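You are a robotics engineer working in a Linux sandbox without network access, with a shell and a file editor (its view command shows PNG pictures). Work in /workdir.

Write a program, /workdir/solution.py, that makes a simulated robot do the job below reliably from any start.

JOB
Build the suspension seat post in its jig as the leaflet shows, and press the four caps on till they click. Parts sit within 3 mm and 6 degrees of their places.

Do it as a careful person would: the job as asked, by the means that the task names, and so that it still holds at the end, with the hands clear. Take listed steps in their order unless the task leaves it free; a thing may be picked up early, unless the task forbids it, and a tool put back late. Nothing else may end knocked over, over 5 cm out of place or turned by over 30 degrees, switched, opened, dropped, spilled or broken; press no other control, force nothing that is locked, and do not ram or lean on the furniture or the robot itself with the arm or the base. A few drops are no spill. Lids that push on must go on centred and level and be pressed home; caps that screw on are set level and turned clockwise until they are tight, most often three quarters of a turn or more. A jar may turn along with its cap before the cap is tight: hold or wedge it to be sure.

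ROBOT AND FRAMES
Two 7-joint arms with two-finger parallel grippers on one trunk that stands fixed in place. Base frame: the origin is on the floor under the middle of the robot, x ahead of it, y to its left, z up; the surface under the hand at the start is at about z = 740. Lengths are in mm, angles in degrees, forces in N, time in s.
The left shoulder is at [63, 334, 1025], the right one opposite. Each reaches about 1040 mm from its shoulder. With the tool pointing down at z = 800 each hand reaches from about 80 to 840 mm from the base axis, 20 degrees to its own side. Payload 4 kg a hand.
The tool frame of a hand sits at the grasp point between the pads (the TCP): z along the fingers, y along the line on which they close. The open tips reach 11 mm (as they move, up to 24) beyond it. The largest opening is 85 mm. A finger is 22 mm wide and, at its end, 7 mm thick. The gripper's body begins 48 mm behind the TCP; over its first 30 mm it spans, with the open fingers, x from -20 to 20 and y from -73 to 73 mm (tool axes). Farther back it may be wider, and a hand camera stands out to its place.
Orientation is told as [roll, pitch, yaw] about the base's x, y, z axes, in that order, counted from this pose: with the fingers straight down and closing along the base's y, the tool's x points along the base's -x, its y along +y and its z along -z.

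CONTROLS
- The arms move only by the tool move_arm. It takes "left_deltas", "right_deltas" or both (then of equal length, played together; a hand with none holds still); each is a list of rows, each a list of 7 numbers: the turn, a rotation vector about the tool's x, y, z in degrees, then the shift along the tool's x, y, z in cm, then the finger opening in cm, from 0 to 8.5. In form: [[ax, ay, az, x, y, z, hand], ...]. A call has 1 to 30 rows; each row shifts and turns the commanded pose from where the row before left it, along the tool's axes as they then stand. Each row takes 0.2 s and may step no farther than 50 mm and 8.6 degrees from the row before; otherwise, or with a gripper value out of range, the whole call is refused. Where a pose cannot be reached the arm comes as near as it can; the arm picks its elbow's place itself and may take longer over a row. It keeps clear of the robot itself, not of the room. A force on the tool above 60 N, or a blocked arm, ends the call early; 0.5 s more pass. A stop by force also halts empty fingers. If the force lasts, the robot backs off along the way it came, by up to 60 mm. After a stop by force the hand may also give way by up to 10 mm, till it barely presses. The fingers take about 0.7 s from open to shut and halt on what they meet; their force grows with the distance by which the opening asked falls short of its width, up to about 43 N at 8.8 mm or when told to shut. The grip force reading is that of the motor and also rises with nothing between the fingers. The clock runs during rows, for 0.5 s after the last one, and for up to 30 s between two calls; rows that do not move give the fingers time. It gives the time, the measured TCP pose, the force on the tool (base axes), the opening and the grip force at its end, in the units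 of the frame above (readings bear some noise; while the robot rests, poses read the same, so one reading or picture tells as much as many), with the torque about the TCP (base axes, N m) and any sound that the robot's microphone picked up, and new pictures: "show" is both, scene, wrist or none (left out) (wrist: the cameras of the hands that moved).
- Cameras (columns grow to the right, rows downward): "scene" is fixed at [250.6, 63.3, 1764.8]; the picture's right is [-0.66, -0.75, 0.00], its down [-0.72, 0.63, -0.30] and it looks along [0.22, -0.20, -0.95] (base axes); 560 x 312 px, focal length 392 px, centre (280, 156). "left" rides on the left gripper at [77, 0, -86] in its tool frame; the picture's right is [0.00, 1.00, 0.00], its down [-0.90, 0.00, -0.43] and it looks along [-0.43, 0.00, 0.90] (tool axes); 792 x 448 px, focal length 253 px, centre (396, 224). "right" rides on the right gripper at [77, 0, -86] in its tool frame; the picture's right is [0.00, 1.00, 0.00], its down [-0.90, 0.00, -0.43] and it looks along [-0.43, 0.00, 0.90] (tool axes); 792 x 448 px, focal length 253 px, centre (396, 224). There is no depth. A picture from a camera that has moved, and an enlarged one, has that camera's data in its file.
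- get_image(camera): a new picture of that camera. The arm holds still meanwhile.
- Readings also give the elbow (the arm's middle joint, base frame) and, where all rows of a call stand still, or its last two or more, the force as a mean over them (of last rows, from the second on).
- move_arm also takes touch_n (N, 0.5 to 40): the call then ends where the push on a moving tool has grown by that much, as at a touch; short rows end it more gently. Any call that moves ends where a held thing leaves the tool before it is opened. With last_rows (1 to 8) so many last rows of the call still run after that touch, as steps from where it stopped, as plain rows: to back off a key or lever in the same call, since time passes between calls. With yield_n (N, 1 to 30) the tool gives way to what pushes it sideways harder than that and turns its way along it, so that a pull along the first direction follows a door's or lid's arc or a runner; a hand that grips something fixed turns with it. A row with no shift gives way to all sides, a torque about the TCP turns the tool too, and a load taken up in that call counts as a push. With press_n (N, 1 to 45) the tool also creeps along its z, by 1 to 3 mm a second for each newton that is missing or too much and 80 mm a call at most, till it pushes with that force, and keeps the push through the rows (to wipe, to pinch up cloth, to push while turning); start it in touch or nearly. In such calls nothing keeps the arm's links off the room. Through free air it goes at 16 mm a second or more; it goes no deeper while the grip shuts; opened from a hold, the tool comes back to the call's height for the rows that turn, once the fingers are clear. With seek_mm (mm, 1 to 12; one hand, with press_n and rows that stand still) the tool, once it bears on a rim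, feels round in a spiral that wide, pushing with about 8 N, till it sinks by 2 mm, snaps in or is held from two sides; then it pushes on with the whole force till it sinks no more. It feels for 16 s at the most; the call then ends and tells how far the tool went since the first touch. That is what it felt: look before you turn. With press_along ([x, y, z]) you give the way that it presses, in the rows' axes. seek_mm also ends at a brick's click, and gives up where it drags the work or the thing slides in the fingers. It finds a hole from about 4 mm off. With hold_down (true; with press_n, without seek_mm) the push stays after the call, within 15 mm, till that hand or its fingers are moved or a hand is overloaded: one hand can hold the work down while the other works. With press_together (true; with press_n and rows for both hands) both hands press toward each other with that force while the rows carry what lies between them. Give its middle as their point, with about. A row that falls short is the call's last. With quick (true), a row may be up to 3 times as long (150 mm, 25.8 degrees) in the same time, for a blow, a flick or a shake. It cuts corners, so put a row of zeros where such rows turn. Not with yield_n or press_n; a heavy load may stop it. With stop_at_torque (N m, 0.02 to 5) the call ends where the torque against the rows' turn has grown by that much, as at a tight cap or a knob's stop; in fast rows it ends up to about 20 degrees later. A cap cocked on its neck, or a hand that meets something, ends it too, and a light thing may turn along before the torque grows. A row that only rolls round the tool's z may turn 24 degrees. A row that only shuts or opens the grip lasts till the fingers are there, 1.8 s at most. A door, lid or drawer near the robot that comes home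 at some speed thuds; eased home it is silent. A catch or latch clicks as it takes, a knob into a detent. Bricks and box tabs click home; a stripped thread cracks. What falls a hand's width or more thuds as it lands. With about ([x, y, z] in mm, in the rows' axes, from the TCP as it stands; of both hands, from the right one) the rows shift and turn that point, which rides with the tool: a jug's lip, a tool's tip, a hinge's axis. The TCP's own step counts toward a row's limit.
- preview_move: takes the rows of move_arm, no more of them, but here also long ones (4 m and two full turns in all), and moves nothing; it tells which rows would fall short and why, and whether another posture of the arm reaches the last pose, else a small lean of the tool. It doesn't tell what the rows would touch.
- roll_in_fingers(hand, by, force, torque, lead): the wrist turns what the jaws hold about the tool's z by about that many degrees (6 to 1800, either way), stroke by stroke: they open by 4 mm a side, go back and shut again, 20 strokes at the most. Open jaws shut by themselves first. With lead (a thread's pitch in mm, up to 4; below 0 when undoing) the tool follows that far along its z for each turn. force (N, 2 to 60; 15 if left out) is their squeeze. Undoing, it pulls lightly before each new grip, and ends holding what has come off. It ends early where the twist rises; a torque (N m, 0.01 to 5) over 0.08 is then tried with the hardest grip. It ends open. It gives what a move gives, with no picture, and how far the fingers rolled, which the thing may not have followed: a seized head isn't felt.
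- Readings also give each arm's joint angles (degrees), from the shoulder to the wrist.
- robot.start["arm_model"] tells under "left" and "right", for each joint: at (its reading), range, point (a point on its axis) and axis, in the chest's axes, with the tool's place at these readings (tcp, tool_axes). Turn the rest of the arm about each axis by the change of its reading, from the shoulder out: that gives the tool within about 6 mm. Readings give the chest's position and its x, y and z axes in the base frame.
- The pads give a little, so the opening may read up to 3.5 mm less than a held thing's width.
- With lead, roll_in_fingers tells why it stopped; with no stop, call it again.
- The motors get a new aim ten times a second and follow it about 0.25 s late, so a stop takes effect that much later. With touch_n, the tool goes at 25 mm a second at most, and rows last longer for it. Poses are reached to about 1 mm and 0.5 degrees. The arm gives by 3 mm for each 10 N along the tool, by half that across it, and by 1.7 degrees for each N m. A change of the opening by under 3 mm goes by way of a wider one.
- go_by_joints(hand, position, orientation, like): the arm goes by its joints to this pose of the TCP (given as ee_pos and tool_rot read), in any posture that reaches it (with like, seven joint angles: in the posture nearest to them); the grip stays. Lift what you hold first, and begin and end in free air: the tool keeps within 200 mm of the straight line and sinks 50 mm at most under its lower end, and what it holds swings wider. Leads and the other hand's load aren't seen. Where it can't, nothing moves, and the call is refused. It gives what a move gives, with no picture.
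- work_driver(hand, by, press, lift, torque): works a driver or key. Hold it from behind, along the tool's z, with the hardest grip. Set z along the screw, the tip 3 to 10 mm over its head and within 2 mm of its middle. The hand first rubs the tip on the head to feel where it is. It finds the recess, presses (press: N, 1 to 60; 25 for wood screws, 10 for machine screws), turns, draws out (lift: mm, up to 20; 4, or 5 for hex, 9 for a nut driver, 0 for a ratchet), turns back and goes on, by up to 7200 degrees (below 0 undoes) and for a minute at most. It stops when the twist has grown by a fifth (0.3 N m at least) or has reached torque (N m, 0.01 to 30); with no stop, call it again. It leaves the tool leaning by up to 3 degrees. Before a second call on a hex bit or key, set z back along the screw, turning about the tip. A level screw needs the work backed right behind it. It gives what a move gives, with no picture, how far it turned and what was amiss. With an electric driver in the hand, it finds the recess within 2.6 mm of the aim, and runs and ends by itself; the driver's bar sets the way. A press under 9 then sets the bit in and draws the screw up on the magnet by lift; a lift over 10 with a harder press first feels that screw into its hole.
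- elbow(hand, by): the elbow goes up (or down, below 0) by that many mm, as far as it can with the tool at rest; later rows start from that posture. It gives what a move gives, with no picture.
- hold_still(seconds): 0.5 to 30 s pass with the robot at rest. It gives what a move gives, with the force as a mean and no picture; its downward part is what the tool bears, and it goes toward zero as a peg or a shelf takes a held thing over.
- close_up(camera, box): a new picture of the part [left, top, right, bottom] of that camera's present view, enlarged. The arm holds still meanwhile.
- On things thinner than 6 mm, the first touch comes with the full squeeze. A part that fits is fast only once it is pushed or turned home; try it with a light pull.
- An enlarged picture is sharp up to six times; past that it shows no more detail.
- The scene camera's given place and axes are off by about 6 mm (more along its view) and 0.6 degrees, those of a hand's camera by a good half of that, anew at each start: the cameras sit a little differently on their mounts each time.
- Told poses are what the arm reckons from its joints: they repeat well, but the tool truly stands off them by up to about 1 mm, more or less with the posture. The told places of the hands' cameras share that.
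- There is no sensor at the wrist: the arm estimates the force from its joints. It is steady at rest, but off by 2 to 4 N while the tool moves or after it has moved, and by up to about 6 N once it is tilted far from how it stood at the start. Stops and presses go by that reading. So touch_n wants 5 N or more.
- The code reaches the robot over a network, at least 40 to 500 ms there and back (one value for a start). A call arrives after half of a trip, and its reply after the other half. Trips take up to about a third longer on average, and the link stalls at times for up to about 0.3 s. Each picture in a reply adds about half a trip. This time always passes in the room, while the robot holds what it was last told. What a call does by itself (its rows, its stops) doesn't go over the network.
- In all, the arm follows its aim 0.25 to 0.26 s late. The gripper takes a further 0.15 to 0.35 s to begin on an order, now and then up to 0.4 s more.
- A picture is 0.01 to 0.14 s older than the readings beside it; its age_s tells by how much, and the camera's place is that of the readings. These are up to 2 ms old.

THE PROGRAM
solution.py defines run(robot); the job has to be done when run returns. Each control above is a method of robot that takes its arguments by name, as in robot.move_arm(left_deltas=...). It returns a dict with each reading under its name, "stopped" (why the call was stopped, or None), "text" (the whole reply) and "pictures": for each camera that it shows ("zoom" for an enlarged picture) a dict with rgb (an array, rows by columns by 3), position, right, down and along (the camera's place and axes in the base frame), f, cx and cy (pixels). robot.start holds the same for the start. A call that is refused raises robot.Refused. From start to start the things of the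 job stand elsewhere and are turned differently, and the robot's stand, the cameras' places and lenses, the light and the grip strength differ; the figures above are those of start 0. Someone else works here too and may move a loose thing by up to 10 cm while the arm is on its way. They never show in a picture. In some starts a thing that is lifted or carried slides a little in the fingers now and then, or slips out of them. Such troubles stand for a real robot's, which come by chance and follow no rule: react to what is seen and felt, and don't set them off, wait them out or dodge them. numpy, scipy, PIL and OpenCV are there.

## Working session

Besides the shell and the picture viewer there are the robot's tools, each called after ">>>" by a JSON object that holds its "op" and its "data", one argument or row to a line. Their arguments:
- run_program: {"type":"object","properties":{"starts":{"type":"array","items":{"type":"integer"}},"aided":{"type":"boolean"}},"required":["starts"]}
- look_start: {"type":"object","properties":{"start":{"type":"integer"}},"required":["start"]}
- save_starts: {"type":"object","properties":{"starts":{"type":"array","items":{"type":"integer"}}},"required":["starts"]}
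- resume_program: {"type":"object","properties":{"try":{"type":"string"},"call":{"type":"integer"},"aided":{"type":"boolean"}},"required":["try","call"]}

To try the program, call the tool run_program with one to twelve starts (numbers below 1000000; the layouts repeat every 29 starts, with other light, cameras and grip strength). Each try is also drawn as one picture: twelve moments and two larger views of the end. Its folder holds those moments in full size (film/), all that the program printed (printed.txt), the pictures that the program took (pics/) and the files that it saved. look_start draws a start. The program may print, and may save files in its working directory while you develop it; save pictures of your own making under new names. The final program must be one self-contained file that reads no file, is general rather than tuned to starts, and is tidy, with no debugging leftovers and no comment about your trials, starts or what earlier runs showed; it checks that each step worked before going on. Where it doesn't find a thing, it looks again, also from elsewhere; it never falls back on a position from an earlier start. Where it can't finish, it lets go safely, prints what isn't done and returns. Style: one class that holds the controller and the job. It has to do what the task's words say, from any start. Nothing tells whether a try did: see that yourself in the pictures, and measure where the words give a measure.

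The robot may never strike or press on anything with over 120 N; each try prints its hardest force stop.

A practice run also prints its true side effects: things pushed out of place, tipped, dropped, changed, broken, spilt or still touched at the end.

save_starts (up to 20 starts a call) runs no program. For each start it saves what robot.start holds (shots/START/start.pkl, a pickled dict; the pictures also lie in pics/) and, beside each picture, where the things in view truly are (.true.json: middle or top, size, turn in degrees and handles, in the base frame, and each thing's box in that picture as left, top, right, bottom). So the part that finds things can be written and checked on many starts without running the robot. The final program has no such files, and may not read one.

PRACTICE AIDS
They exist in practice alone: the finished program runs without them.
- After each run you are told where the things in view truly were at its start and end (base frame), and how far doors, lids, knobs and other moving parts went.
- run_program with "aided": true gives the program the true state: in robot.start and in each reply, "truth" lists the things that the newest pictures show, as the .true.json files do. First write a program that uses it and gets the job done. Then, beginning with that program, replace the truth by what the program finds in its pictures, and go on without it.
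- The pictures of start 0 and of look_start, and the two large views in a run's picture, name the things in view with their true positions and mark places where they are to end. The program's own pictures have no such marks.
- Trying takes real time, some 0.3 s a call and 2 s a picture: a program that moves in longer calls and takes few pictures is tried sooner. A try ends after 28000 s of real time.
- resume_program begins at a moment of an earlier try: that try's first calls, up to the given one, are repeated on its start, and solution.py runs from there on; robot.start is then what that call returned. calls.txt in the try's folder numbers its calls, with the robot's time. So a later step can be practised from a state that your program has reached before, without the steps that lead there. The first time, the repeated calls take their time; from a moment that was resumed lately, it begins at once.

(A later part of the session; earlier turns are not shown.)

```bash
cd /workdir && ls -la . dev runs && cat dev/base.py && cat dev/e6.py
```

```text
.:
total 44
drwxr-xr-x  7 agent agent 4096 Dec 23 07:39 .
drwxr-xr-x 22 root  root  4096 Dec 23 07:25 ..
drwxr-xr-x  2 agent agent 4096 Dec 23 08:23 dev
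drwxr-xr-x  2 agent agent 4096 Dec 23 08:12 pics
drwxr-xr-x  9 agent agent 4096 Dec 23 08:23 runs
drwxr-xr-x 34 agent agent 4096 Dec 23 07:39 shots
-rw-r--r--  1 agent agent 9660 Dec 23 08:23 solution.py
drwxr-xr-x  3 agent agent 4096 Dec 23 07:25 start0
-rw-r--r--  1 agent agent  757 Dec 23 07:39 tab.py

dev:
total 56
drwxr-xr-x 2 agent agent 4096 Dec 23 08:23 .
drwxr-xr-x 7 agent agent 4096 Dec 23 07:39 ..
-rw-r--r-- 1 agent agent 5186 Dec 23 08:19 base.py
-rw-r--r-- 1 agent agent  384 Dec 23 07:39 e1.py
-rw-r--r-- 1 agent agent  436 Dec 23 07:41 e2.py
-rw-r--r-- 1 agent agent 1528 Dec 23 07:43 e3.py
-rw-r--r-- 1 agent agent 1818 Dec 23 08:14 e4.py
-rw-r--r-- 1 agent agent  834 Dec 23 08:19 e5.py
-rw-r--r-- 1 agent agent 4474 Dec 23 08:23 e6.py
-rw-r--r-- 1 agent agent  387 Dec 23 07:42 mosaic.py
-rw-r--r-- 1 agent agent  963 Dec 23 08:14 ortho.py
-rw-r--r-- 1 agent agent 1167 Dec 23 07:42 sheet.py

runs:
total 36
drwxr-xr-x 9 agent agent 4096 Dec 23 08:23 .
drwxr-xr-x 7 agent agent 4096 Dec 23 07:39 ..
drwxr-xr-x 3 agent agent 4096 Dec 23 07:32 002_start1
drwxr-xr-x 4 agent agent 4096 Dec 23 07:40 004_start1
drwxr-xr-x 4 agent agent 4096 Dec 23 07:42 005_start1
drwxr-xr-x 4 agent agent 4096 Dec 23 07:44 006_start4
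drwxr-xr-x 4 agent agent 4096 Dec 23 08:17 007_start4
drwxr-xr-x 4 agent agent 4096 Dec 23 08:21 008_start4
drwxr-xr-x 4 agent agent 4096 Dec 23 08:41 009_start1
import numpy as np, json, pickle, time
from scipy.spatial.transform import Rotation as Rot
R0=np.diag([-1.,1.,-1.])
def rot(r,p,y): return Rot.from_euler('xyz',[r,p,y],degrees=True).as_matrix()@R0
def ori(yaw,tilt=0): return rot(0,tilt,yaw)   # tilt>0: camera up
def rod(a,t):
    K=np.array([[0,-a[2],a[1]],[a[2],0,-a[0]],[-a[1],a[0],0]]); return np.eye(3)+np.sin(t)*K+(1-np.cos(t))*K@K
class Kin:
    def __init__(s,start,h):
        m=start['arm_model'][h]; s.h=h
        A=np.array(start['chest axes']).T; c=np.array(start['chest position'])
        s.at=np.radians(m['at']); s.lim=np.radians(m['range']); s.pt=np.array(m['point'])@A.T+c; s.ax=np.array(m['axis'])@A.T
        s.ax/=np.linalg.norm(s.ax,axis=1)[:,None]
        s.p=A@m['tcp']+c; s.R=rot(*start[h+'_tool_rot']); s.sg=1 if h=='right' else -1
    def fk(s,q):
        R=np.eye(3); t=np.zeros(3); P=[];W=[]
        for i in range(7):
            P.append(R@s.pt[i]+t); W.append(R@s.ax[i])
            Q=rod(s.ax[i],q[i]-s.at[i]); t=t+R@(s.pt[i]-Q@s.pt[i]); R=R@Q
        p=R@s.p+t; P=np.array(P);W=np.array(W)
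        return p,R@s.R,np.vstack([np.cross(W,p-P).T/300,W.T]),P
    def ik(s,p,R,q=None):
        w=p-309*R[:,2]-s.pt[1]; az=np.arctan2(w[1],w[0])
        yaw=np.arctan2(-R[0,1],R[1,1])
        q0=np.array([s.sg*az,.6,0,1.4,0,1.2,(s.sg*(yaw-az))%(2*np.pi)-np.pi])
        q=q0.copy() if q is None else q.copy()
        for it in range(60):
            pc,Rc,J,P=s.fk(q); e=np.r_[(p-pc)/300,Rot.from_matrix(R@Rc.T).as_rotvec()]
            Ji=J.T@np.linalg.inv(J@J.T+1e-3*np.eye(6))
            pull=np.zeros(7); pull[2]=-q[2]*.5
            mid=s.lim.mean(1); half=(s.lim[:,1]-s.lim[:,0])/2; over=np.maximum(0,abs(q-mid)-(half-.35))
            pull-=2*over*np.sign(q-mid)
            d=Ji@e+(pull-Ji@J@pull)*(it<40)
            q+=d*min(1,.4/abs(d).max())
            if abs(d).max()<1e-3: break
        return q,np.linalg.norm(e),np.degrees(np.minimum(q-s.lim[:,0],s.lim[:,1]-q).min())
class X:
    def __init__(s,robot):
        s.r=robot; s.last=robot.start; s.cmd={}; s.grip={}; s.k={}
        for h in ('left','right'):
            s.sync(h); s.grip[h]=min(85,s.last[h+'_gripper_width'])
            if 'arm_model' in robot.start: s.k[h]=Kin(robot.start,h)
    def meas(s,h): return np.array(s.last[h+'_ee_pos'],float), rot(*s.last[h+'_tool_rot'])
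    def sync(s,h): s.cmd[h]=s.meas(h)
    def rows(s,h,p,R,g,step=45,ang=8,n=None,about=None):
        p0,Ra=s.cmd[h]; p=np.array(p,float); a=np.zeros(3) if about is None else np.array(about,float)
        rv=Rot.from_matrix(Ra.T@R).as_rotvec()
        n=n or max(1,int(np.ceil(max(np.linalg.norm(p-p0)/step,np.degrees(np.linalg.norm(rv))/ang))))
        out=[];Rc=Ra;pc=p0
        for i in range(n):
            Rn=Rc@Rot.from_rotvec(rv/n).as_matrix(); u=(i+1)/n
            pn=(p0+Ra@a)*(1-u)+(p+R@a)*u-Rn@a
            out.append([*map(float,np.degrees(rv/n)),*map(float,Rc.T@(pn-pc)/10),g/10]); Rc=Rn;pc=pn
        s.cmd[h]=(p,R); s.grip[h]=g
        return out
    def tell(s,h,p):
        L=s.last
        extra=[l for l in L['text'].split('\n') if not l.startswith(('left_','right_','time','chest','left j','right j','stopped'))]
        print(h[0],'t',L['time'],'want',np.round(p,1),'got',L[h+'_ee_pos'],L[h+'_tool_rot'],'F',L[h+'_contact_force'],'w',L[h+'_gripper_width'],L[h+'_gripper_force'],'STOP '+L['stopped'][:70] if L['stopped'] else '',extra or '')
    def go(s,h,p=None,R=None,g=None,step=45,ang=8,n=None,hold=0,about=None,**kw):
        p=s.cmd[h][0] if p is None else p; R=s.cmd[h][1] if R is None else R; g=s.grip[h] if g is None else g
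        rows=s.rows(h,p,R,g,step,ang,n,about)+[[0,0,0,0,0,0,g/10]]*hold
        for i in range(0,len(rows),30):
            s.last=s.r.move_arm(**{h+'_deltas':rows[i:i+30]},**kw)
            if s.last['stopped']: break
        pm,Rm=s.meas(h)
        if s.last['stopped'] or 'press_n' in kw or (np.linalg.norm(pm-p)>2.5 and np.linalg.norm(s.last[h+'_contact_force'])<6) or Rot.from_matrix(Rm.T@R).magnitude()>.03: s.sync(h)
        s.tell(h,p); return s.last
    def fine(s,h,p,R=None):
        R=s.cmd[h][1] if R is None else R; p=np.array(p,float)
        s.go(h,p,R)
        if np.linalg.norm(s.meas(h)[0]-p)>.7: s.sync(h); s.go(h,p,R)
    def jump(s,h,p,R):
        p=np.array(p,float); q,e,m=s.k[h].ik(p,R)
        s.last=s.r.go_by_joints(hand=h,position=list(map(float,p)),orientation=list(map(float,Rot.from_matrix(R@R0).as_euler('xyz',degrees=True))),like=list(map(float,np.degrees(q))))
        s.cmd[h]=(p,R); s.tell(h,p); print('   ik',np.degrees(q).round(),round(e,4),round(m),'real',s.last[h+'_joint angles'])
    def cam(s,h):
        p,R=s.meas(h)
        c,sn=0.9031,0.4294
        return p+R@np.array([77,0,-86.]),R@np.array([[0,1,0],[-c,0,-sn],[-sn,0,c]]).T
    def aim(s,h,P,k=6):
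        C,A=s.cam(h); q=A.T@(np.array(P,float)-C); u=396+253.3*q[0]/q[2]; v=224+253.3*q[1]/q[2]
        w,hh=792/k,448/k
        l=np.clip(u-w/2,0,792-w); t=np.clip(v-hh/2,0,448-hh)
        r=s.r.close_up(camera=h,box=[int(l),int(t),int(l)+int(w),int(t)+int(hh)])
        p=dict(r['pictures']['zoom']); p['tool']=s.meas(h); p['truth']=r.get('truth'); p['width']=s.last[h+'_gripper_width']; return p
def run(robot):
    x=X(robot); P={}
    T=robot.start['truth']
    def of(n): return [np.array(t['centre'],float) for t in T if t['name']==n]
    def tr(*names):
        r=x.r.get_image(camera='scene')
        for t in r['truth']:
            if t['name'] in names: print('   T',t['name'],t['centre'],t['yaw'],t['tilt'],t['foot_top_z'])
    def pic(name,h,p,k): P[name]=x.aim(h,p,k); P[name]['name']=name
    B=np.array([440,100,0.])
    H=[B+[-98.8,9.5,766],B+[-50.8,9.5,766],B+[-69.2,-53.9,766],B+[-21.2,-53.9,766]]
    V=lambda *a:np.array(a,float)
    Z=lambda p,z:V(p[0],p[1],z)
    mid=np.mean(H,0)
    x.jump('left',[400,450,950],ori(60))
    h='right'
    x.jump(h,Z(mid,900),ori(-30))
    for i,(yaw,d) in enumerate([(-30,0),(-110,0),(-190,0),(-110,90)]):
        x.go(h,Z(mid,880)-ori(yaw)[:,0]*d,ori(yaw)); pic(f'calR{i}',h,mid,3)
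    for i,p in enumerate(of('pivot pin')):
        R=ori(-90); foot=p[2]-25.5+.5
        x.go(h,Z(p,860)-R[:,0]*77,R,30); pic(f'pin{i}_top',h,p,4)
        x.go(h,Z(p,860)); pic(f'pin{i}_pre',h,p,4)
        x.go(h,Z(p,foot+25+24),step=25); x.go(h,g=0)
        x.go(h,Z(p,880)); x.go(h,Z(H[i],880)); x.fine(h,Z(H[i],766+8+49)); pic(f'pin{i}_hand',h,Z(H[i],790),4)
        x.go(h,Z(H[i],760+49-2),step=3,touch_n=6)
        x.go(h,g=25); x.go(h,Z(H[i],870)); pic(f'pin{i}_after',h,Z(H[i],780),3)
    tr('pivot pin')
    links=sorted(of('red link'),key=lambda p:p[0])
    def link(i,z):
        p=links[i]; t=(H[i%2]+H[i%2+2])/2; R=ori(-90)
        x.go(h,Z(p,870),R,32); pic(f'link{i}_pre',h,p,2.5)
        x.go(h,Z(p,761+24-.5),step=25); x.go(h,g=0)
        x.go(h,Z(p,860)); x.go(h,Z(t,860),ori(-65)); x.fine(h,Z(t,815+24)); pic(f'link{i}_hand',h,Z(t,815),3)
        x.go(h,Z(t,z+24-2),step=4,touch_n=6)
        x.go(h,g=28); x.go(h,Z(t,870)); pic(f'link{i}_after',h,Z(t,790),2.5)
    link(0,766); link(1,766); tr('red link','pivot pin')
    x.go(h,[400,-300,950])
    h='left'; R=ori(90)
    for i,(yaw,d) in enumerate([(10,0),(90,0),(170,0),(90,90)]):
        x.go(h,Z(mid,900)-ori(yaw)[:,0]*d,ori(yaw)); pic(f'calL{i}',h,mid,3)
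    p=V(530,109.5+85,773.5); t=Z((H[0]+H[1])/2+[0,85,0],0)
    x.go(h,Z(p,870),R,45); pic('post_pre',h,p-[0,60,0],2)
    x.go(h,Z(p,773.5+24-8),step=25); x.go(h,g=0)
    x.go(h,Z(p,860),step=20); x.last=x.r.hold_still(seconds=1); print(x.last['left_contact_force'],x.last['left_wrist_torque'])
    x.go(h,Z(t,860)); x.fine(h,Z(t,816+12.5+16)); pic('post_hand',h,Z(t-[0,85,0],840),3); pic('post_hand2',h,Z(t-[0,40,0],840),1.5)
    x.go(h,Z(t,771+12.5+16-2),step=4,touch_n=6)
    x.go(h,g=45); x.go(h,Z(t,880)); pic('post_after',h,Z(t-[0,85,0],790),2.5); tr('seat post','pivot pin')
    x.go(h,[400,450,950])
    h='right'; R=ori(-180)
    hc=V(530,100-83.3,0); off=V(18,-7.3,0); p=hc+off; t=(H[2]+H[3])/2+off
    x.go(h,Z(p,880),R,55); pic('cradle_pre',h,Z(hc,786),3)
    x.go(h,Z(p,786-14+22),step=25); x.go(h,g=0)
    x.go(h,Z(p,865),step=20); x.go(h,Z(t,865)); x.fine(h,Z(t,816+11+22)); pic('cradle_hand',h,Z(t-off,840),3)
    x.go(h,Z(t,771+11+22-2),step=4,touch_n=6)
    x.go(h,g=50); x.go(h,Z(t,880)); pic('cradle_after',h,Z(t-off,796),2.5); tr('saddle cradle','pivot pin')
    x.go(h,[400,-300,950])
    h='left'; R=ori(90); p=of('rubber damper')[0]; t=mid
    x.go(h,Z(p,870),R,55); pic('damper_pre',h,p,3)
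    x.go(h,Z(p,p[2]-5+22),step=25); x.go(h,g=0)
    x.go(h,Z(p,860)); x.go(h,Z(t,860)); x.fine(h,Z(t,802+7+22)); pic('damper_hand',h,Z(t,810),3)
    x.go(h,Z(t,771+7+22-2),step=4,touch_n=8)
    x.go(h,g=48); x.go(h,Z(t,880)); pic('damper_after',h,Z(t,796),2.5); tr('rubber damper')
    x.go(h,[400,450,950])
    h='right'; link(2,796); link(3,796); tr('red link')
    x.go(h,[400,-300,950])
    h='left'; R=ori(90)
    for i,p in enumerate(of('pin cap')):
        foot=p[2]-6
        x.go(h,Z(p,860),R,32); pic(f'cap{i}_pre',h,p,5)
        x.go(h,Z(p,foot+3+24),step=25); x.go(h,g=0)
        x.go(h,Z(p,860)); x.go(h,Z(H[i],860)); x.fine(h,Z(H[i],815+27)); pic(f'cap{i}_hand',h,Z(H[i],815),5)
        x.go(h,Z(H[i],801+27-2),step=2,touch_n=6)
        if i<2:
            x.go(h,hold=6,press_n=25+15*i)
        x.go(h,g=28); x.go(h,Z(H[i],850)); pic(f'cap{i}_mid',h,Z(H[i],808),5)
        x.go(h,g=0); x.go(h,Z(H[i],830),step=2,touch_n=6)
        for f in (15,25,35,45): x.go(h,hold=4,press_n=f)
        x.go(h,Z(H[i],870),g=0); x.go(h,g=50); pic(f'cap{i}_after',h,Z(H[i],808),3)
    tr('pin cap','pivot pin','red link')
    x.go(h,[400,450,950])
    pickle.dump(P,open('shots.pkl','wb'))
```

```bash
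cd /workdir && cat dev/sheet.py dev/ortho.py tab.py; python tab.py | head -150
```

```text
import pickle,numpy as np,cv2,sys
from PIL import Image
def sheet(ims,cols,name,labels=None,scale=1):
    h=max(i.shape[0] for i in ims); w=max(i.shape[1] for i in ims)
    rows=(len(ims)+cols-1)//cols
    M=np.zeros((rows*h,cols*w,3),np.uint8)
    for k,i in enumerate(ims):
        i=np.ascontiguousarray(i).copy()
        if i.ndim==2: i=np.dstack([i]*3)
        if labels: cv2.putText(i,str(labels[k]),(4,18),0,0.6,(0,0,0),3);cv2.putText(i,str(labels[k]),(4,18),0,0.6,(255,255,0),1)
        M[k//cols*h:k//cols*h+i.shape[0],k%cols*w:k%cols*w+i.shape[1]]=i
    if scale!=1: M=cv2.resize(M,None,fx=scale,fy=scale,interpolation=cv2.INTER_AREA)
    Image.fromarray(M).save(name)
if __name__=='__main__':
    D=[pickle.load(open(f'shots/{s}/start.pkl','rb')) for s in range(32)]
    sheet([d['pictures']['scene']['rgb'] for d in D[:16]],4,'pics/sc_a.png',list(range(16)))
    sheet([d['pictures']['scene']['rgb'] for d in D[16:]],4,'pics/sc_b.png',list(range(16,32)))
    for n,a in enumerate(range(0,32,8)):
        sheet([d['pictures'][c]['rgb'][:330] for d in D[a:a+8] for c in ('right','left')],2,f'pics/w_{n}.png',[f'{s}{c}' for s in range(a,a+8) for c in 'RL'])
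import pickle,numpy as np,cv2
from PIL import Image
def proj(p,X):
    d=np.asarray(X,float)-p['position']; z=d@p['along']
    return np.stack([p['cx']+p['f']*(d@p['right'])/z,p['cy']+p['f']*(d@p['down'])/z],-1)
def ortho(p,c,half,s=6,grid=10,gain=1):
    hx,hy=half
    xs=c[0]+(np.arange(int(2*hx*s))+.5)/s-hx; ys=c[1]+(np.arange(int(2*hy*s))+.5)/s-hy
    G=np.stack([*np.meshgrid(xs,ys,indexing='ij'),np.full((len(xs),len(ys)),c[2])],-1)
    uv=(proj(p,G)-.5).astype(np.float32)
    im=cv2.remap(p['rgb'],uv[...,0],uv[...,1],cv2.INTER_CUBIC)
    im=(255*(im/255.)**(1/gain)).astype(np.uint8)
    if grid:
        for x in np.arange(np.ceil(xs[0]/grid)*grid,xs[-1],grid):
            r=int((x-xs[0])*s); im[r,::4]=(0,255,255); cv2.putText(im,'%d'%x,(0,r),0,.35,(255,255,0),1)
        for y in np.arange(np.ceil(ys[0]/grid)*grid,ys[-1],grid):
            r=int((y-ys[0])*s); im[::4,r]=(0,255,255); cv2.putText(im,'%d'%y,(r,10),0,.35,(255,255,0),1)
    return im
import json,glob,pickle,sys
for s in range(32):
    T={}
    for c in ['scene','left','right']:
        try: j=json.load(open(f'shots/{s}/pics/000_{c}.true.json'))
        except Exception as e: continue
        for t in j['things']:
            T[(t['name'],tuple(t['centre']))]=t
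    d=pickle.load(open(f'shots/{s}/start.pkl','rb'))
    sc=d['pictures']['scene']
    print('== start',s,'L',d['left_ee_pos'],'R',d['right_ee_pos'],'chest',d['chest position'],'cam',sc['position'],sc['f'],sc['rgb'].shape,d['pictures']['left']['f'],d['pictures']['right']['f'])
    by={}
    for (n,c),t in sorted(T.items()):
        by.setdefault(n,[]).append('(%d,%d,%d y%d t%d)'%(*c,t['yaw'],t['tilt']))
    print('  ',' | '.join(n+' '+' '.join(v) for n,v in by.items()))
== start 0 L [375.3, 27.7, 1000.8] R [487.7, -417.2, 1045.1] chest [-0.0, -0.1, 1024.7] cam [ 250.6   63.3 1764.8] 392.1 (312, 560, 3) 253.3 253.3
   pin cap (451,283,746 y173 t0) (622,240,746 y-2 t180) (635,-53,746 y-110 t0) (651,112,746 y-87 t0) | pivot pin (436,-465,777 y46 t0) (466,-269,777 y50 t0) (621,-413,765 y-112 t0) (624,-266,765 y65 t0) | post jig (380,-82,768 y-90 t0) | red link (435,-375,763 y-90 t0) (480,-375,763 y-90 t0) (525,-375,763 y-90 t0) (570,-375,763 y-90 t0) | rubber damper (505,224,758 y168 t28) | saddle cradle (530,-240,773 y90 t0) | seat post (530,-25,773 y-90 t0)
== start 1 L [504.4, 201.7, 1045.9] R [466.3, -279.1, 1068.6] chest [-0.1, 0.0, 1024.8] cam [  34.9  835.6 1394.8] 373.5 (312, 560, 3) 253.3 253.3
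   pin cap (293,114,758 y-24 t0) (319,508,746 y-140 t0) (406,450,758 y108 t0) (586,406,758 y25 t0) | pivot pin (295,-129,777 y81 t0) (348,-132,777 y67 t0) (363,-211,777 y-121 t0) (487,57,777 y-176 t0) | post jig (380,168,768 y-90 t0) | red link (435,-125,763 y-90 t0) (480,-125,763 y-90 t0) (525,-125,763 y-90 t0) (570,-125,763 y-90 t0) | rubber damper (541,498,752 y134 t0) | saddle cradle (530,10,773 y90 t0) | seat post (530,225,773 y-90 t0)
== start 2 L [532.7, 106.8, 1022.2] R [472.6, -269.5, 1020.0] chest [-0.1, -0.0, 1024.7] cam [ 175.4   80.3 1772.9] 383.0 (312, 560, 3) 253.3 253.3
   pin cap (329,393,746 y98 t0) (423,305,758 y-24 t0) (434,371,746 y32 t0) (532,269,758 y-178 t0) | pivot pin (231,-260,777 y-82 t0) (393,-350,777 y-155 t0) (416,-41,777 y-74 t0) (547,-191,777 y-167 t0) | post leaflet (716,83,873 y-80 t0) | red link (385,-275,763 y-90 t0) (430,-275,763 y-90 t0) (475,-275,763 y-90 t0) (520,-275,763 y-90 t0) | rubber damper (347,282,764 y171 t0) | saddle cradle (480,-140,773 y90 t0) | seat post (480,75,773 y-90 t0)
== start 3 L [508.3, 191.9, 999.8] R [483.0, -249.1, 998.4] chest [-0.1, 0.1, 1024.7] cam [ 296.6  -10.3 1773. ] 348.3 (312, 560, 3) 253.3 253.3
   pin cap (333,54,758 y121 t0) (408,353,758 y-112 t0) (576,449,746 y-69 t0) (639,194,758 y-92 t0) | pivot pin (447,-87,777 y-55 t0) (516,-263,777 y-4 t0) (519,58,777 y113 t0) (676,-27,765 y-107 t0) | post jig (430,118,768 y-90 t0) | red link (485,-175,763 y-90 t0) (530,-175,763 y-90 t0) (575,-175,763 y-90 t0) (620,-175,763 y-90 t0) | rubber damper (664,247,758 y113 t28) | saddle cradle (580,-40,773 y90 t0) | seat post (580,175,773 y-90 t0)
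== start 4 L [411.6, 204.8, 1095.3] R [419.5, -188.6, 1069.4] chest [-0.1, 0.0, 1024.7] cam [ 221.5  144.9 1794.5] 320.7 (312, 560, 3) 253.3 253.3
   pin cap (296,280,758 y-153 t0) (302,410,749 y19 t90) (435,317,758 y-7 t0) (446,377,746 y130 t0) | pivot pin (234,153,745 y-145 t102) (318,-265,777 y-35 t0) (495,-150,777 y-49 t0) (622,-192,765 y95 t0) | post jig (380,68,768 y-90 t0) | red link (435,-225,763 y-90 t0) (480,-225,763 y-90 t0) (525,-225,763 y-90 t0) (570,-225,763 y-90 t0) | rubber damper (501,375,758 y-51 t26) | saddle cradle (530,-90,773 y90 t0) | seat post (530,125,773 y-90 t0)
== start 5 L [495.1, 224.0, 1046.5] R [495.4, -223.6, 1025.4] chest [-0.0, 0.0, 1024.8] cam [ 270.1  774.7 1460.4] 337.0 (312, 560, 3) 253.3 253.3
   pin cap (513,187,758 y-16 t0) (683,297,746 y163 t180) (699,214,746 y154 t0) (715,348,746 y106 t0) | pivot pin (336,-23,777 y-83 t0) (369,-64,777 y-109 t0) (407,-223,777 y-151 t0) (671,49,765 y51 t0) | post jig (430,118,768 y-90 t0) | red link (485,-175,763 y-90 t0) (530,-175,763 y-90 t0) (575,-175,763 y-90 t0) (620,-175,763 y-90 t0) | rubber damper (351,407,764 y83 t0) | saddle cradle (580,-40,773 y90 t0) | seat post (580,175,773 y-90 t0)
== start 6 L [508.0, 192.6, 1031.0] R [494.0, -225.6, 1038.7] chest [0.1, -0.1, 1024.8] cam [ 303.2  122.8 1838.7] 378.6 (312, 560, 3) 253.3 253.3
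   pin cap (334,355,758 y-113 t0) (343,302,758 y13 t0) (452,389,758 y-147 t0) (541,504,746 y51 t0) | pivot pin (339,156,777 y57 t0) (354,-208,777 y106 t0) (424,-269,777 y140 t0) (494,-86,777 y-61 t0) | post jig (430,118,768 y-90 t0) | red link (485,-175,763 y-90 t0) (530,-175,763 y-90 t0) (575,-175,763 y-90 t0) (620,-175,763 y-90 t0) | rubber damper (667,161,758 y-44 t24) | saddle cradle (580,-40,773 y90 t0) | seat post (580,175,773 y-90 t0)
== start 7 L [542.9, 26.7, 1096.9] R [490.0, -435.9, 1030.6] chest [-0.1, -0.2, 1025.0] cam [ 132.4    9.5 1780.9] 344.2 (312, 560, 3) 253.3 253.3
   pin cap (343,313,746 y-141 t0) (365,237,758 y66 t0) (382,283,746 y-89 t0) (538,299,746 y-145 t180) | pivot pin (332,-344,777 y177 t0) (347,-414,777 y147 t0) (493,-419,777 y112 t0) (568,-372,765 y105 t0) | post leaflet (734,-23,873 y-90 t0) | red link (385,-325,763 y-90 t0) (430,-325,763 y-90 t0) (475,-325,763 y-90 t0) (520,-325,763 y-90 t0) | rubber damper (549,-58,764 y2 t0) | saddle cradle (480,-190,773 y90 t0) | seat post (480,25,773 y-90 t0)
== start 8 L [543.6, -0.0, 1086.6] R [401.7, -483.6, 1063.8] chest [-0.2, -0.0, 1024.9] cam [   7.9 -124.7 1770.3] 428.6 (312, 560, 3) 253.3 253.3
   pin cap (246,-66,758 y-108 t0) (416,12,758 y131 t0) (521,299,746 y-95 t180) (534,206,758 y-90 t0) | pivot pin (231,-307,777 y-121 t0) (316,-369,777 y-115 t0) (521,-253,777 y-73 t0) (598,-193,747 y-84 t96) | post leaflet (721,-86,873 y-90 t0) | red link (385,-325,763 y-90 t0) (430,-325,763 y-90 t0) (475,-325,763 y-90 t0) (520,-325,763 y-90 t0) | rubber damper (307,188,764 y-153 t0) | saddle cradle (480,-190,773 y90 t0) | seat post (480,25,773 y-90 t0)
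== start 9 L [375.8, 7.4, 1000.4] R [444.4, -448.3, 1089.6] chest [-0.1, -0.0, 1024.8] cam [ 159.9 -799.3 1355. ] 428.6 (312, 560, 3) 253.3 253.3
   pin cap (287,20,758 y-52 t0) (287,351,758 y-170 t0) (463,344,758 y84 t0) (638,162,746 y-95 t0) | pivot pin (297,-282,777 y73 t0) (352,-304,777 y138 t0) (357,-233,777 y-82 t0) (596,-261,761 y117 t57) | post jig (380,68,768 y-90 t0) | red link (435,-225,763 y-90 t0) (480,-225,763 y-90 t0) (525,-225,763 y-90 t0) (570,-225,763 y-92 t0) | rubber damper (576,309,764 y-176 t0) | saddle cradle (530,-90,773 y90 t0) | seat post (530,125,773 y-90 t0)
== start 10 L [532.8, 107.6, 1012.2] R [485.8, -363.3, 1081.3] chest [-0.1, -0.1, 1024.9] cam [ 298.1  682.2 1512.5] 302.2 (312, 560, 3) 253.3 253.3
   pin cap (272,393,746 y-128 t0) (281,217,758 y-96 t0) (476,345,746 y158 t0) (531,357,746 y-26 t0) | pivot pin (318,-165,777 y22 t0) (430,-170,777 y-118 t0) (563,-191,777 y-56 t0) (609,-80,765 y61 t0) | post jig (380,18,768 y-90 t0) | red link (435,-275,763 y-90 t0) (480,-275,763 y-90 t0) (525,-275,763 y-90 t0) (570,-275,763 y-90 t0) | rubber damper (612,202,759 y103 t31) | saddle cradle (530,-140,773 y90 t0) | seat post (530,75,773 y-90 t0)
== start 11 L [452.6, 80.5, 1070.7] R [514.3, -358.3, 996.2] chest [-0.1, 0.1, 1024.9] cam [ 256.6  -97.3 1804.6] 416.7 (312, 560, 3) 253.3 253.3
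   pin cap (340,319,749 y100 t89) (607,336,758 y5 t0) (731,0,746 y-135 t0) (753,290,749 y-89 t90) | pivot pin (390,40,777 y-84 t0) (405,-294,777 y-159 t0) (514,-131,777 y-53 t0) (721,-241,765 y33 t0) | post jig (480,68,768 y-90 t0) | red link (535,-225,763 y-90 t0) (580,-225,763 y-90 t0) (625,-225,763 y-90 t0) (670,-225,763 y-90 t0) | rubber damper (502,383,752 y-155 t0) | saddle cradle (630,-90,773 y90 t0) | seat post (630,125,773 y-90 t0)
== start 12 L [375.2, 20.2, 1056.5] R [493.0, -436.2, 1084.7] chest [-0.1, 0.1, 1024.9] cam [ 402.2  761.  1403.2] 317.0 (312, 560, 3) 253.3 253.3
   pin cap (200,16,746 y-56 t180) (322,385,746 y74 t0) (544,246,758 y-25 t0) (563,170,746 y-102 t0) | pivot pin (238,-103,777 y-160 t0) (404,-361,777 y30 t0) (529,-373,777 y162 t0) (537,-196,777 y124 t0) | post jig (330,18,768 y-90 t0) | red link (385,-275,763 y-90 t0) (430,-275,763 y-90 t0) (475,-275,763 y-90 t0) (520,-275,763 y-90 t0) | rubber damper (330,321,759 y176 t35) | saddle cradle (480,-140,773 y90 t0) | seat post (480,75,773 y-90 t0)
== start 13 L [375.4, -24.3, 1010.9] R [422.3, -488.6, 1098.1] chest [-0.1, 0.2, 1024.7] cam [ 231.1 -176.5 1785.4] 342.2 (312, 560, 3) 253.3 253.3
   pin cap (327,224,746 y88 t0) (406,278,746 y76 t0) (452,261,746 y-82 t0) (673,94,746 y-20 t180) | pivot pin (348,-159,777 y-2 t0) (416,-449,777 y-3 t0) (449,-413,777 y-77 t0) (504,-448,777 y-42 t0) | post jig (430,-82,768 y-90 t0) | red link (485,-375,763 y-90 t0) (530,-375,763 y-90 t0) (575,-375,763 y-90 t0) (620,-375,763 y-90 t0) | rubber damper (569,239,752 y-173 t0) | saddle cradle (580,-240,773 y90 t0) | seat post (580,-25,773 y-90 t0)
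== start 14 L [514.2, 173.6, 994.3] R [495.2, -224.5, 1022.5] chest [0.0, 0.0, 1024.8] cam [ 117.7  130.2 1864.5] 375.1 (312, 560, 3) 253.3 253.3
   pin cap (232,316,758 y134 t0) (241,131,758 y-29 t0) (322,472,746 y-135 t0) (543,319,758 y98 t0) | pivot pin (220,-110,765 y93 t0) (282,-240,777 y-91 t0) (538,10,777 y-8 t0) (594,-260,747 y93 t96) | post leaflet (737,108,873 y-81 t0) | red link (385,-175,763 y-90 t0) (430,-175,763 y-90 t0) (475,-175,763 y-90 t0) (520,-175,763 y-90 t0) | rubber damper (483,376,764 y-54 t0) | saddle cradle (480,-40,773 y90 t0) | seat post (480,175,773 y-90 t0)
== start 15 L [521.2, 152.5, 996.8] R [485.9, -243.3, 1044.9] chest [-0.1, -0.0, 1024.7] cam [  11.4  -48.6 2017.3] 428.6 (312, 560, 3) 253.3 253.3
   pin cap (336,117,758 y159 t0) (339,197,758 y114 t0) (417,297,758 y-27 t0) (686,-12,746 y-54 t180) | pivot pin (395,-309,777 y107 t0) (519,-161,777 y39 t0) (662,-148,765 y-19 t0) (664,-96,765 y161 t0) | post jig (430,18,768 y-90 t0) | red link (485,-275,763 y-90 t0) (530,-275,763 y-90 t0) (575,-275,763 y-90 t0) (620,-275,763 y-90 t0) | rubber damper (666,304,758 y-93 t25) | saddle cradle (580,-140,773 y90 t0) | seat post (580,75,773 y-90 t0)
== start 16 L [452.2, 83.7, 1047.7] R [451.3, -302.9, 1070.6] chest [-0.1, -0.1, 1024.6] cam [  76.4   41.5 1762.8] 369.6 (312, 560, 3) 253.3 253.3
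   pin cap (294,422,746 y43 t0) (379,331,758 y-27 t0) (488,424,746 y-32 t0) (635,295,746 y53 t0) | pivot pin (293,-201,777 y123 t0) (299,-254,777 y94 t0) (519,-317,777 y168 t0) (637,8,747 y86 t96) | post jig (380,68,768 y-90 t0) | red link (435,-225,763 y-90 t0) (480,-225,763 y-90 t0) (525,-225,763 y-90 t0) (570,-225,763 y-90 t0) | rubber damper (501,352,764 y65 t0) | saddle cradle (530,-90,773 y90 t0) | seat post (530,125,773 y-90 t0)
== start 17 L [532.8, 107.0, 1025.3] R [514.4, -356.9, 1028.5] chest [0.0, 0.2, 1024.8] cam [ 219.8  -24.2 1752.8] 344.1 (312, 560, 3) 253.3 253.3
   pin cap (297,89,758 y178 t0) (341,161,758 y-33 t0) (349,298,746 y-81 t0) (560,221,758 y-70 t0) | pivot pin (283,-86,777 y-65 t0) (464,-70,777 y159 t0) (467,-211,777 y-111 t0) (590,-244,777 y-10 t0) | post jig (380,-32,768 y-90 t0) | red link (435,-325,763 y-90 t0) (480,-325,763 y-90 t0) (525,-325,763 y-90 t0) (570,-325,763 y-90 t0) | rubber damper (456,287,752 y94 t0) | saddle cradle (530,-190,773 y90 t0) | seat post (530,25,773 y-90 t0)
== start 18 L [515.0, 172.1, 1021.1] R [491.7, -231.1, 990.4] chest [-0.2, 0.1, 1024.8] cam [ 247.8  356.8 1760.9] 378.9 (312, 560, 3) 253.3 253.3
   pin cap (403,415,758 y-98 t0) (639,262,746 y-68 t180) (673,407,746 y-165 t0) | pivot pin (282,-185,777 y64 t0) (382,-177,777 y-125 t0) (569,-222,777 y160 t0) (649,-159,765 y20 t0) | post jig (380,168,768 y-90 t0) | post work board (440,100,750 y-90 t0) | red link (435,-125,763 y-90 t0) (480,-125,763 y-90 t0) (525,-125,763 y-90 t0) (570,-125,763 y-90 t0) | rubber damper (578,423,764 y-89 t0) | saddle cradle (530,10,773 y90 t0) | seat post (530,225,773 y-90 t0)
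== start 19 L [542.1, 36.2, 1080.0] R [459.5, -426.4, 1073.3] chest [0.1, -0.1, 1024.7] cam [  73.1  181.3 2087.8] 428.6 (312, 560, 3) 253.3 253.3
   pin cap (292,100,758 y-133 t0) (406,309,758 y-17 t0) (630,198,746 y-176 t0) | pivot pin (324,-335,777 y-134 t0) (455,-348,777 y-153 t0) (542,-90,777 y175 t0) (598,-141,777 y-164 t0) | post jig (380,18,768 y-90 t0) | post leaflet (803,15,873 y-94 t0) | post work board (440,-50,750 y-90 t0) | red link (435,-275,763 y-90 t0) (480,-275,763 y-90 t0) (525,-275,763 y-90 t0) (570,-275,763 y-90 t0) | saddle cradle (530,-140,773 y90 t0) | seat post (530,75,773 y-90 t0)
== start 20 L [428.0, 168.1, 1080.9] R [472.4, -269.4, 1016.9] chest [-0.0, -0.0, 1024.7] cam [ 147.5    8.1 1772.7] 384.0 (312, 560, 3) 253.3 253.3
   pin cap (393,274,746 y73 t180) (422,338,746 y142 t180) (530,214,758 y60 t0) (787,256,746 y7 t0) | pivot pin (434,36,777 y67 t0) (617,-169,777 y-64 t0) (617,92,777 y20 t0) (741,-345,777 y-146 t0) | post work board (590,-50,750 y-90 t0) | red link (585,-275,763 y-90 t0) (630,-275,763 y-90 t0) (675,-275,763 y-90 t0) (720,-275,763 y-90 t0) | rubber damper (672,347,752 y-62 t0) | saddle cradle (680,-139,773 y90 t0) | seat post (680,75,773 y-90 t0)
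== start 21 L [508.1, 192.5, 998.9] R [492.5, -229.1, 1066.1] chest [0.1, -0.1, 1024.8] cam [ 134.2  -48.6 1760.2] 403.8 (312, 560, 3) 253.3 253.3
   pin cap (270,339,746 y125 t180) (274,201,758 y-157 t0) (334,373,746 y163 t0) (378,211,758 y-78 t0) | pivot pin (246,-356,777 y-38 t0) (283,-234,777 y-17 t0) (481,-89,777 y105 t0) (548,-186,777 y99 t0) | post jig (330,18,768 y-90 t0) | red link (385,-275,763 y-90 t0) (430,-275,763 y-90 t0) (475,-275,763 y-90 t0) (520,-275,763 y-90 t0) | rubber damper (467,290,764 y-6 t0) | saddle cradle (480,-140,773 y90 t0) | seat post (480,75,773 y-90 t0)
== start 22 L [451.0, 89.6, 1089.4] R [523.2, -432.0, 1055.8] chest [0.0, -0.1, 1024.8] cam [ 224.1  -49.3 1763.2] 352.2 (312, 560, 3) 253.3 253.3
   pin cap (337,-42,746 y142 t180) (390,84,758 y130 t0) (439,341,746 y55 t0) (755,130,746 y-126 t0) | pivot pin (456,-287,777 y-9 t0) (537,-247,777 y9 t0) (593,-140,777 y-3 t0) (741,-338,765 y78 t0) | post jig (480,-32,768 y-90 t0) | red link (535,-325,763 y-90 t0) (580,-325,763 y-90 t0) (625,-325,763 y-90 t0) (670,-325,763 y-90 t0) | rubber damper (720,225,752 y-176 t0) | saddle cradle (630,-190,773 y90 t0) | seat post (630,25,773 y-90 t0)
== start 23 L [530.6, 116.1, 1029.0] R [489.9, -235.2, 993.0] chest [0.2, 0.1, 1024.9] cam [ 192.4  -62.  1763.3] 426.6 (312, 560, 3) 253.3 253.3
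   pin cap (239,125,758 y133 t0) (325,211,758 y-97 t0) (384,332,746 y144 t0) (455,133,758 y25 t0) | pivot pin (246,-301,777 y-57 t0) (546,-167,777 y-95 t0) (547,-75,777 y97 t0) (579,-256,765 y27 t0) | post leaflet (727,-2,873 y-97 t0) | red link (385,-275,763 y-90 t0) (430,-275,763 y-90 t0) (475,-275,763 y-90 t0) (520,-275,763 y-90 t0) | rubber damper (285,335,752 y117 t0) | saddle cradle (480,-140,773 y90 t0) | seat post (525,154,766 y86 t2)
== start 24 L [542.7, -20.6, 1059.1] R [469.2, -559.3, 1029.1] chest [0.1, 0.0, 1024.6] cam [ -32.4   17.9 1788.7] 428.6 (312, 560, 3) 253.3 253.3
   pin cap (246,-24,758 y-151 t0) (354,244,758 y52 t0) (481,295,746 y-14 t180) (592,162,746 y-73 t180) | pivot pin (242,-175,777 y2 t0) (330,-378,777 y97 t0) (574,-304,765 y-169 t0) (574,-188,765 y89 t0) | post leaflet (715,-38,873 y-85 t0) | red link (385,-325,763 y-90 t0) (430,-325,763 y-90 t0) (475,-325,763 y-90 t0) (520,-325,763 y-90 t0) | rubber damper (433,277,758 y-90 t24) | saddle cradle (480,-190,773 y90 t0) | seat post (480,25,773 y-90 t0)
== start 25 L [517.2, 163.8, 996.5] R [504.3, -202.7, 1016.3] chest [0.0, -0.0, 1024.6] cam [  11.5  860.1 1126.4] 428.6 (312, 560, 3) 253.3 253.3
   pin cap (318,257,758 y28 t0) (321,327,758 y-45 t0) (536,370,746 y-97 t0) (638,226,746 y-68 t180) | pivot pin (253,-106,747 y-74 t96) (355,-255,777 y-118 t0) (576,-138,777 y-102 t0) (642,-22,747 y85 t96) | post jig (380,68,768 y-90 t0) | red link (435,-225,763 y-90 t0) (480,-225,763 y-90 t0) (525,-225,763 y-90 t0) (570,-225,763 y-90 t0) | rubber damper (471,399,752 y107 t0) | saddle cradle (530,-90,773 y90 t0) | seat post (530,125,773 y-90 t0)
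== start 26 L [521.3, 153.1, 1018.3] R [503.5, -373.7, 991.1] chest [-0.2, 0.1, 1025.0] cam [  64.7  745.1 1390.6] 397.6 (312, 560, 3) 253.3 253.3
   pin cap (422,354,758 y161 t0) (455,408,746 y-128 t0) (514,53,758 y166 t0) (692,302,746 y-102 t180) | pivot pin (401,-311,777 y161 t0) (446,-308,777 y54 t0) (463,-135,777 y94 t0) (647,-106,777 y110 t0) | post jig (430,68,768 y-90 t0) | red link (485,-225,763 y-90 t0) (530,-225,763 y-90 t0) (575,-225,763 y-90 t0) (620,-225,763 y-90 t0) | rubber damper (662,371,758 y-53 t25) | saddle cradle (580,-90,773 y90 t0) | seat post (580,125,773 y-90 t0)
== start 27 L [434.6, 150.8, 1080.0] R [482.2, -250.3, 1067.3] chest [-0.2, -0.1, 1024.9] cam [  60.2    6.2 1767.4] 428.2 (312, 560, 3) 253.3 253.3
   pin cap (366,344,758 y155 t0) (373,426,746 y118 t0) (526,350,758 y-147 t0) (636,288,746 y-18 t0) | pivot pin (315,-155,777 y127 t0) (376,-248,777 y68 t0) (574,-39,777 y175 t0) (648,-272,765 y10 t0) | post jig (380,68,768 y-90 t0) | red link (435,-225,763 y-90 t0) (480,-225,763 y-90 t0) (525,-225,763 y-90 t0) (570,-225,763 y-90 t0) | rubber damper (323,284,764 y157 t0) | saddle cradle (530,-90,773 y90 t0) | seat post (530,125,773 y-90 t0)
== start 28 L [507.8, 193.2, 993.4] R [470.8, -271.8, 1012.2] chest [-0.2, -0.2, 1024.8] cam [ 219.8   11.2 1819. ] 330.2 (312, 560, 3) 253.3 253.3
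   pin cap (403,437,746 y-86 t0) (406,393,758 y10 t0) (500,403,758 y-81 t0) | pivot pin (375,-241,777 y30 t0) (535,-106,777 y107 t0) (542,-275,777 y-103 t0) (663,-179,765 y-143 t0) | post jig (430,118,768 y-90 t0) | post work board (490,50,750 y-90 t0) | red link (485,-175,763 y-90 t0) (530,-175,763 y-90 t0) (575,-175,763 y-90 t0) (620,-175,763 y-90 t0) | rubber damper (662,121,759 y-32 t31) | saddle cradle (580,-40,773 y90 t0) | seat post (580,175,773 y-90 t0)
== start 29 L [458.2, 38.6, 1002.1] R [519.6, -429.7, 1034.2] chest [-0.1, 0.1, 1024.8] cam [  24.  -684.4 1419.1] 414.8 (312, 560, 3) 253.3 253.3
   pin cap (451,283,746 y173 t0) (622,240,746 y-2 t180) (635,-53,746 y-110 t0) (651,112,746 y-87 t0) | pivot pin (436,-465,777 y46 t0) (466,-269,777 y50 t0) (621,-413,765 y-112 t0) (624,-266,765 y65 t0) | post jig (380,-82,768 y-90 t0) | red link (435,-375,763 y-90 t0) (480,-375,763 y-90 t0) (525,-375,763 y-90 t0) (570,-375,763 y-90 t0) | rubber damper (505,224,758 y168 t28) | saddle cradle (530,-240,773 y90 t0) | seat post (530,-25,773 y-90 t0)
== start 30 L [431.9, 157.5, 1083.9] R [421.2, -185.1, 1069.8] chest [-0.1, -0.1, 1024.6] cam [ 370.4 -590.7 1528.2] 402.6 (312, 560, 3) 253.3 253.3
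   pin cap (293,114,758 y-24 t0) (319,508,746 y-140 t0) (406,450,758 y108 t0) (586,406,758 y25 t0) | pivot pin (295,-129,777 y81 t0) (348,-132,777 y67 t0) (363,-211,777 y-121 t0) (487,57,777 y-176 t0) | post jig (380,168,768 y-90 t0) | red link (435,-125,763 y-90 t0) (480,-125,763 y-90 t0) (525,-125,763 y-90 t0) (570,-125,763 y-90 t0) | rubber damper (541,498,752 y134 t0) | saddle cradle (530,10,773 y90 t0) | seat post (530,225,773 y-90 t0)
== start 31 L [521.0, 153.9, 1024.8] R [414.7, -198.3, 1075.2] chest [0.0, 0.0, 1024.6] cam [ 123.5  108.4 1757.2] 384.7 (312, 560, 3) 253.3 253.3
   pin cap (329,393,746 y98 t0) (423,305,758 y-24 t0) (434,371,746 y32 t0) (532,269,758 y-178 t0) | pivot pin (231,-260,777 y-82 t0) (393,-350,777 y-155 t0) (416,-41,777 y-74 t0) (547,-191,777 y-167 t0) | post leaflet (716,83,873 y-80 t0) | red link (385,-275,763 y-90 t0) (430,-275,763 y-90 t0) (475,-275,763 y-90 t0) (520,-275,763 y-90 t0) | rubber damper (347,282,764 y171 t0) | saddle cradle (480,-140,773 y90 t0) | seat post (480,75,773 y-90 t0)
```

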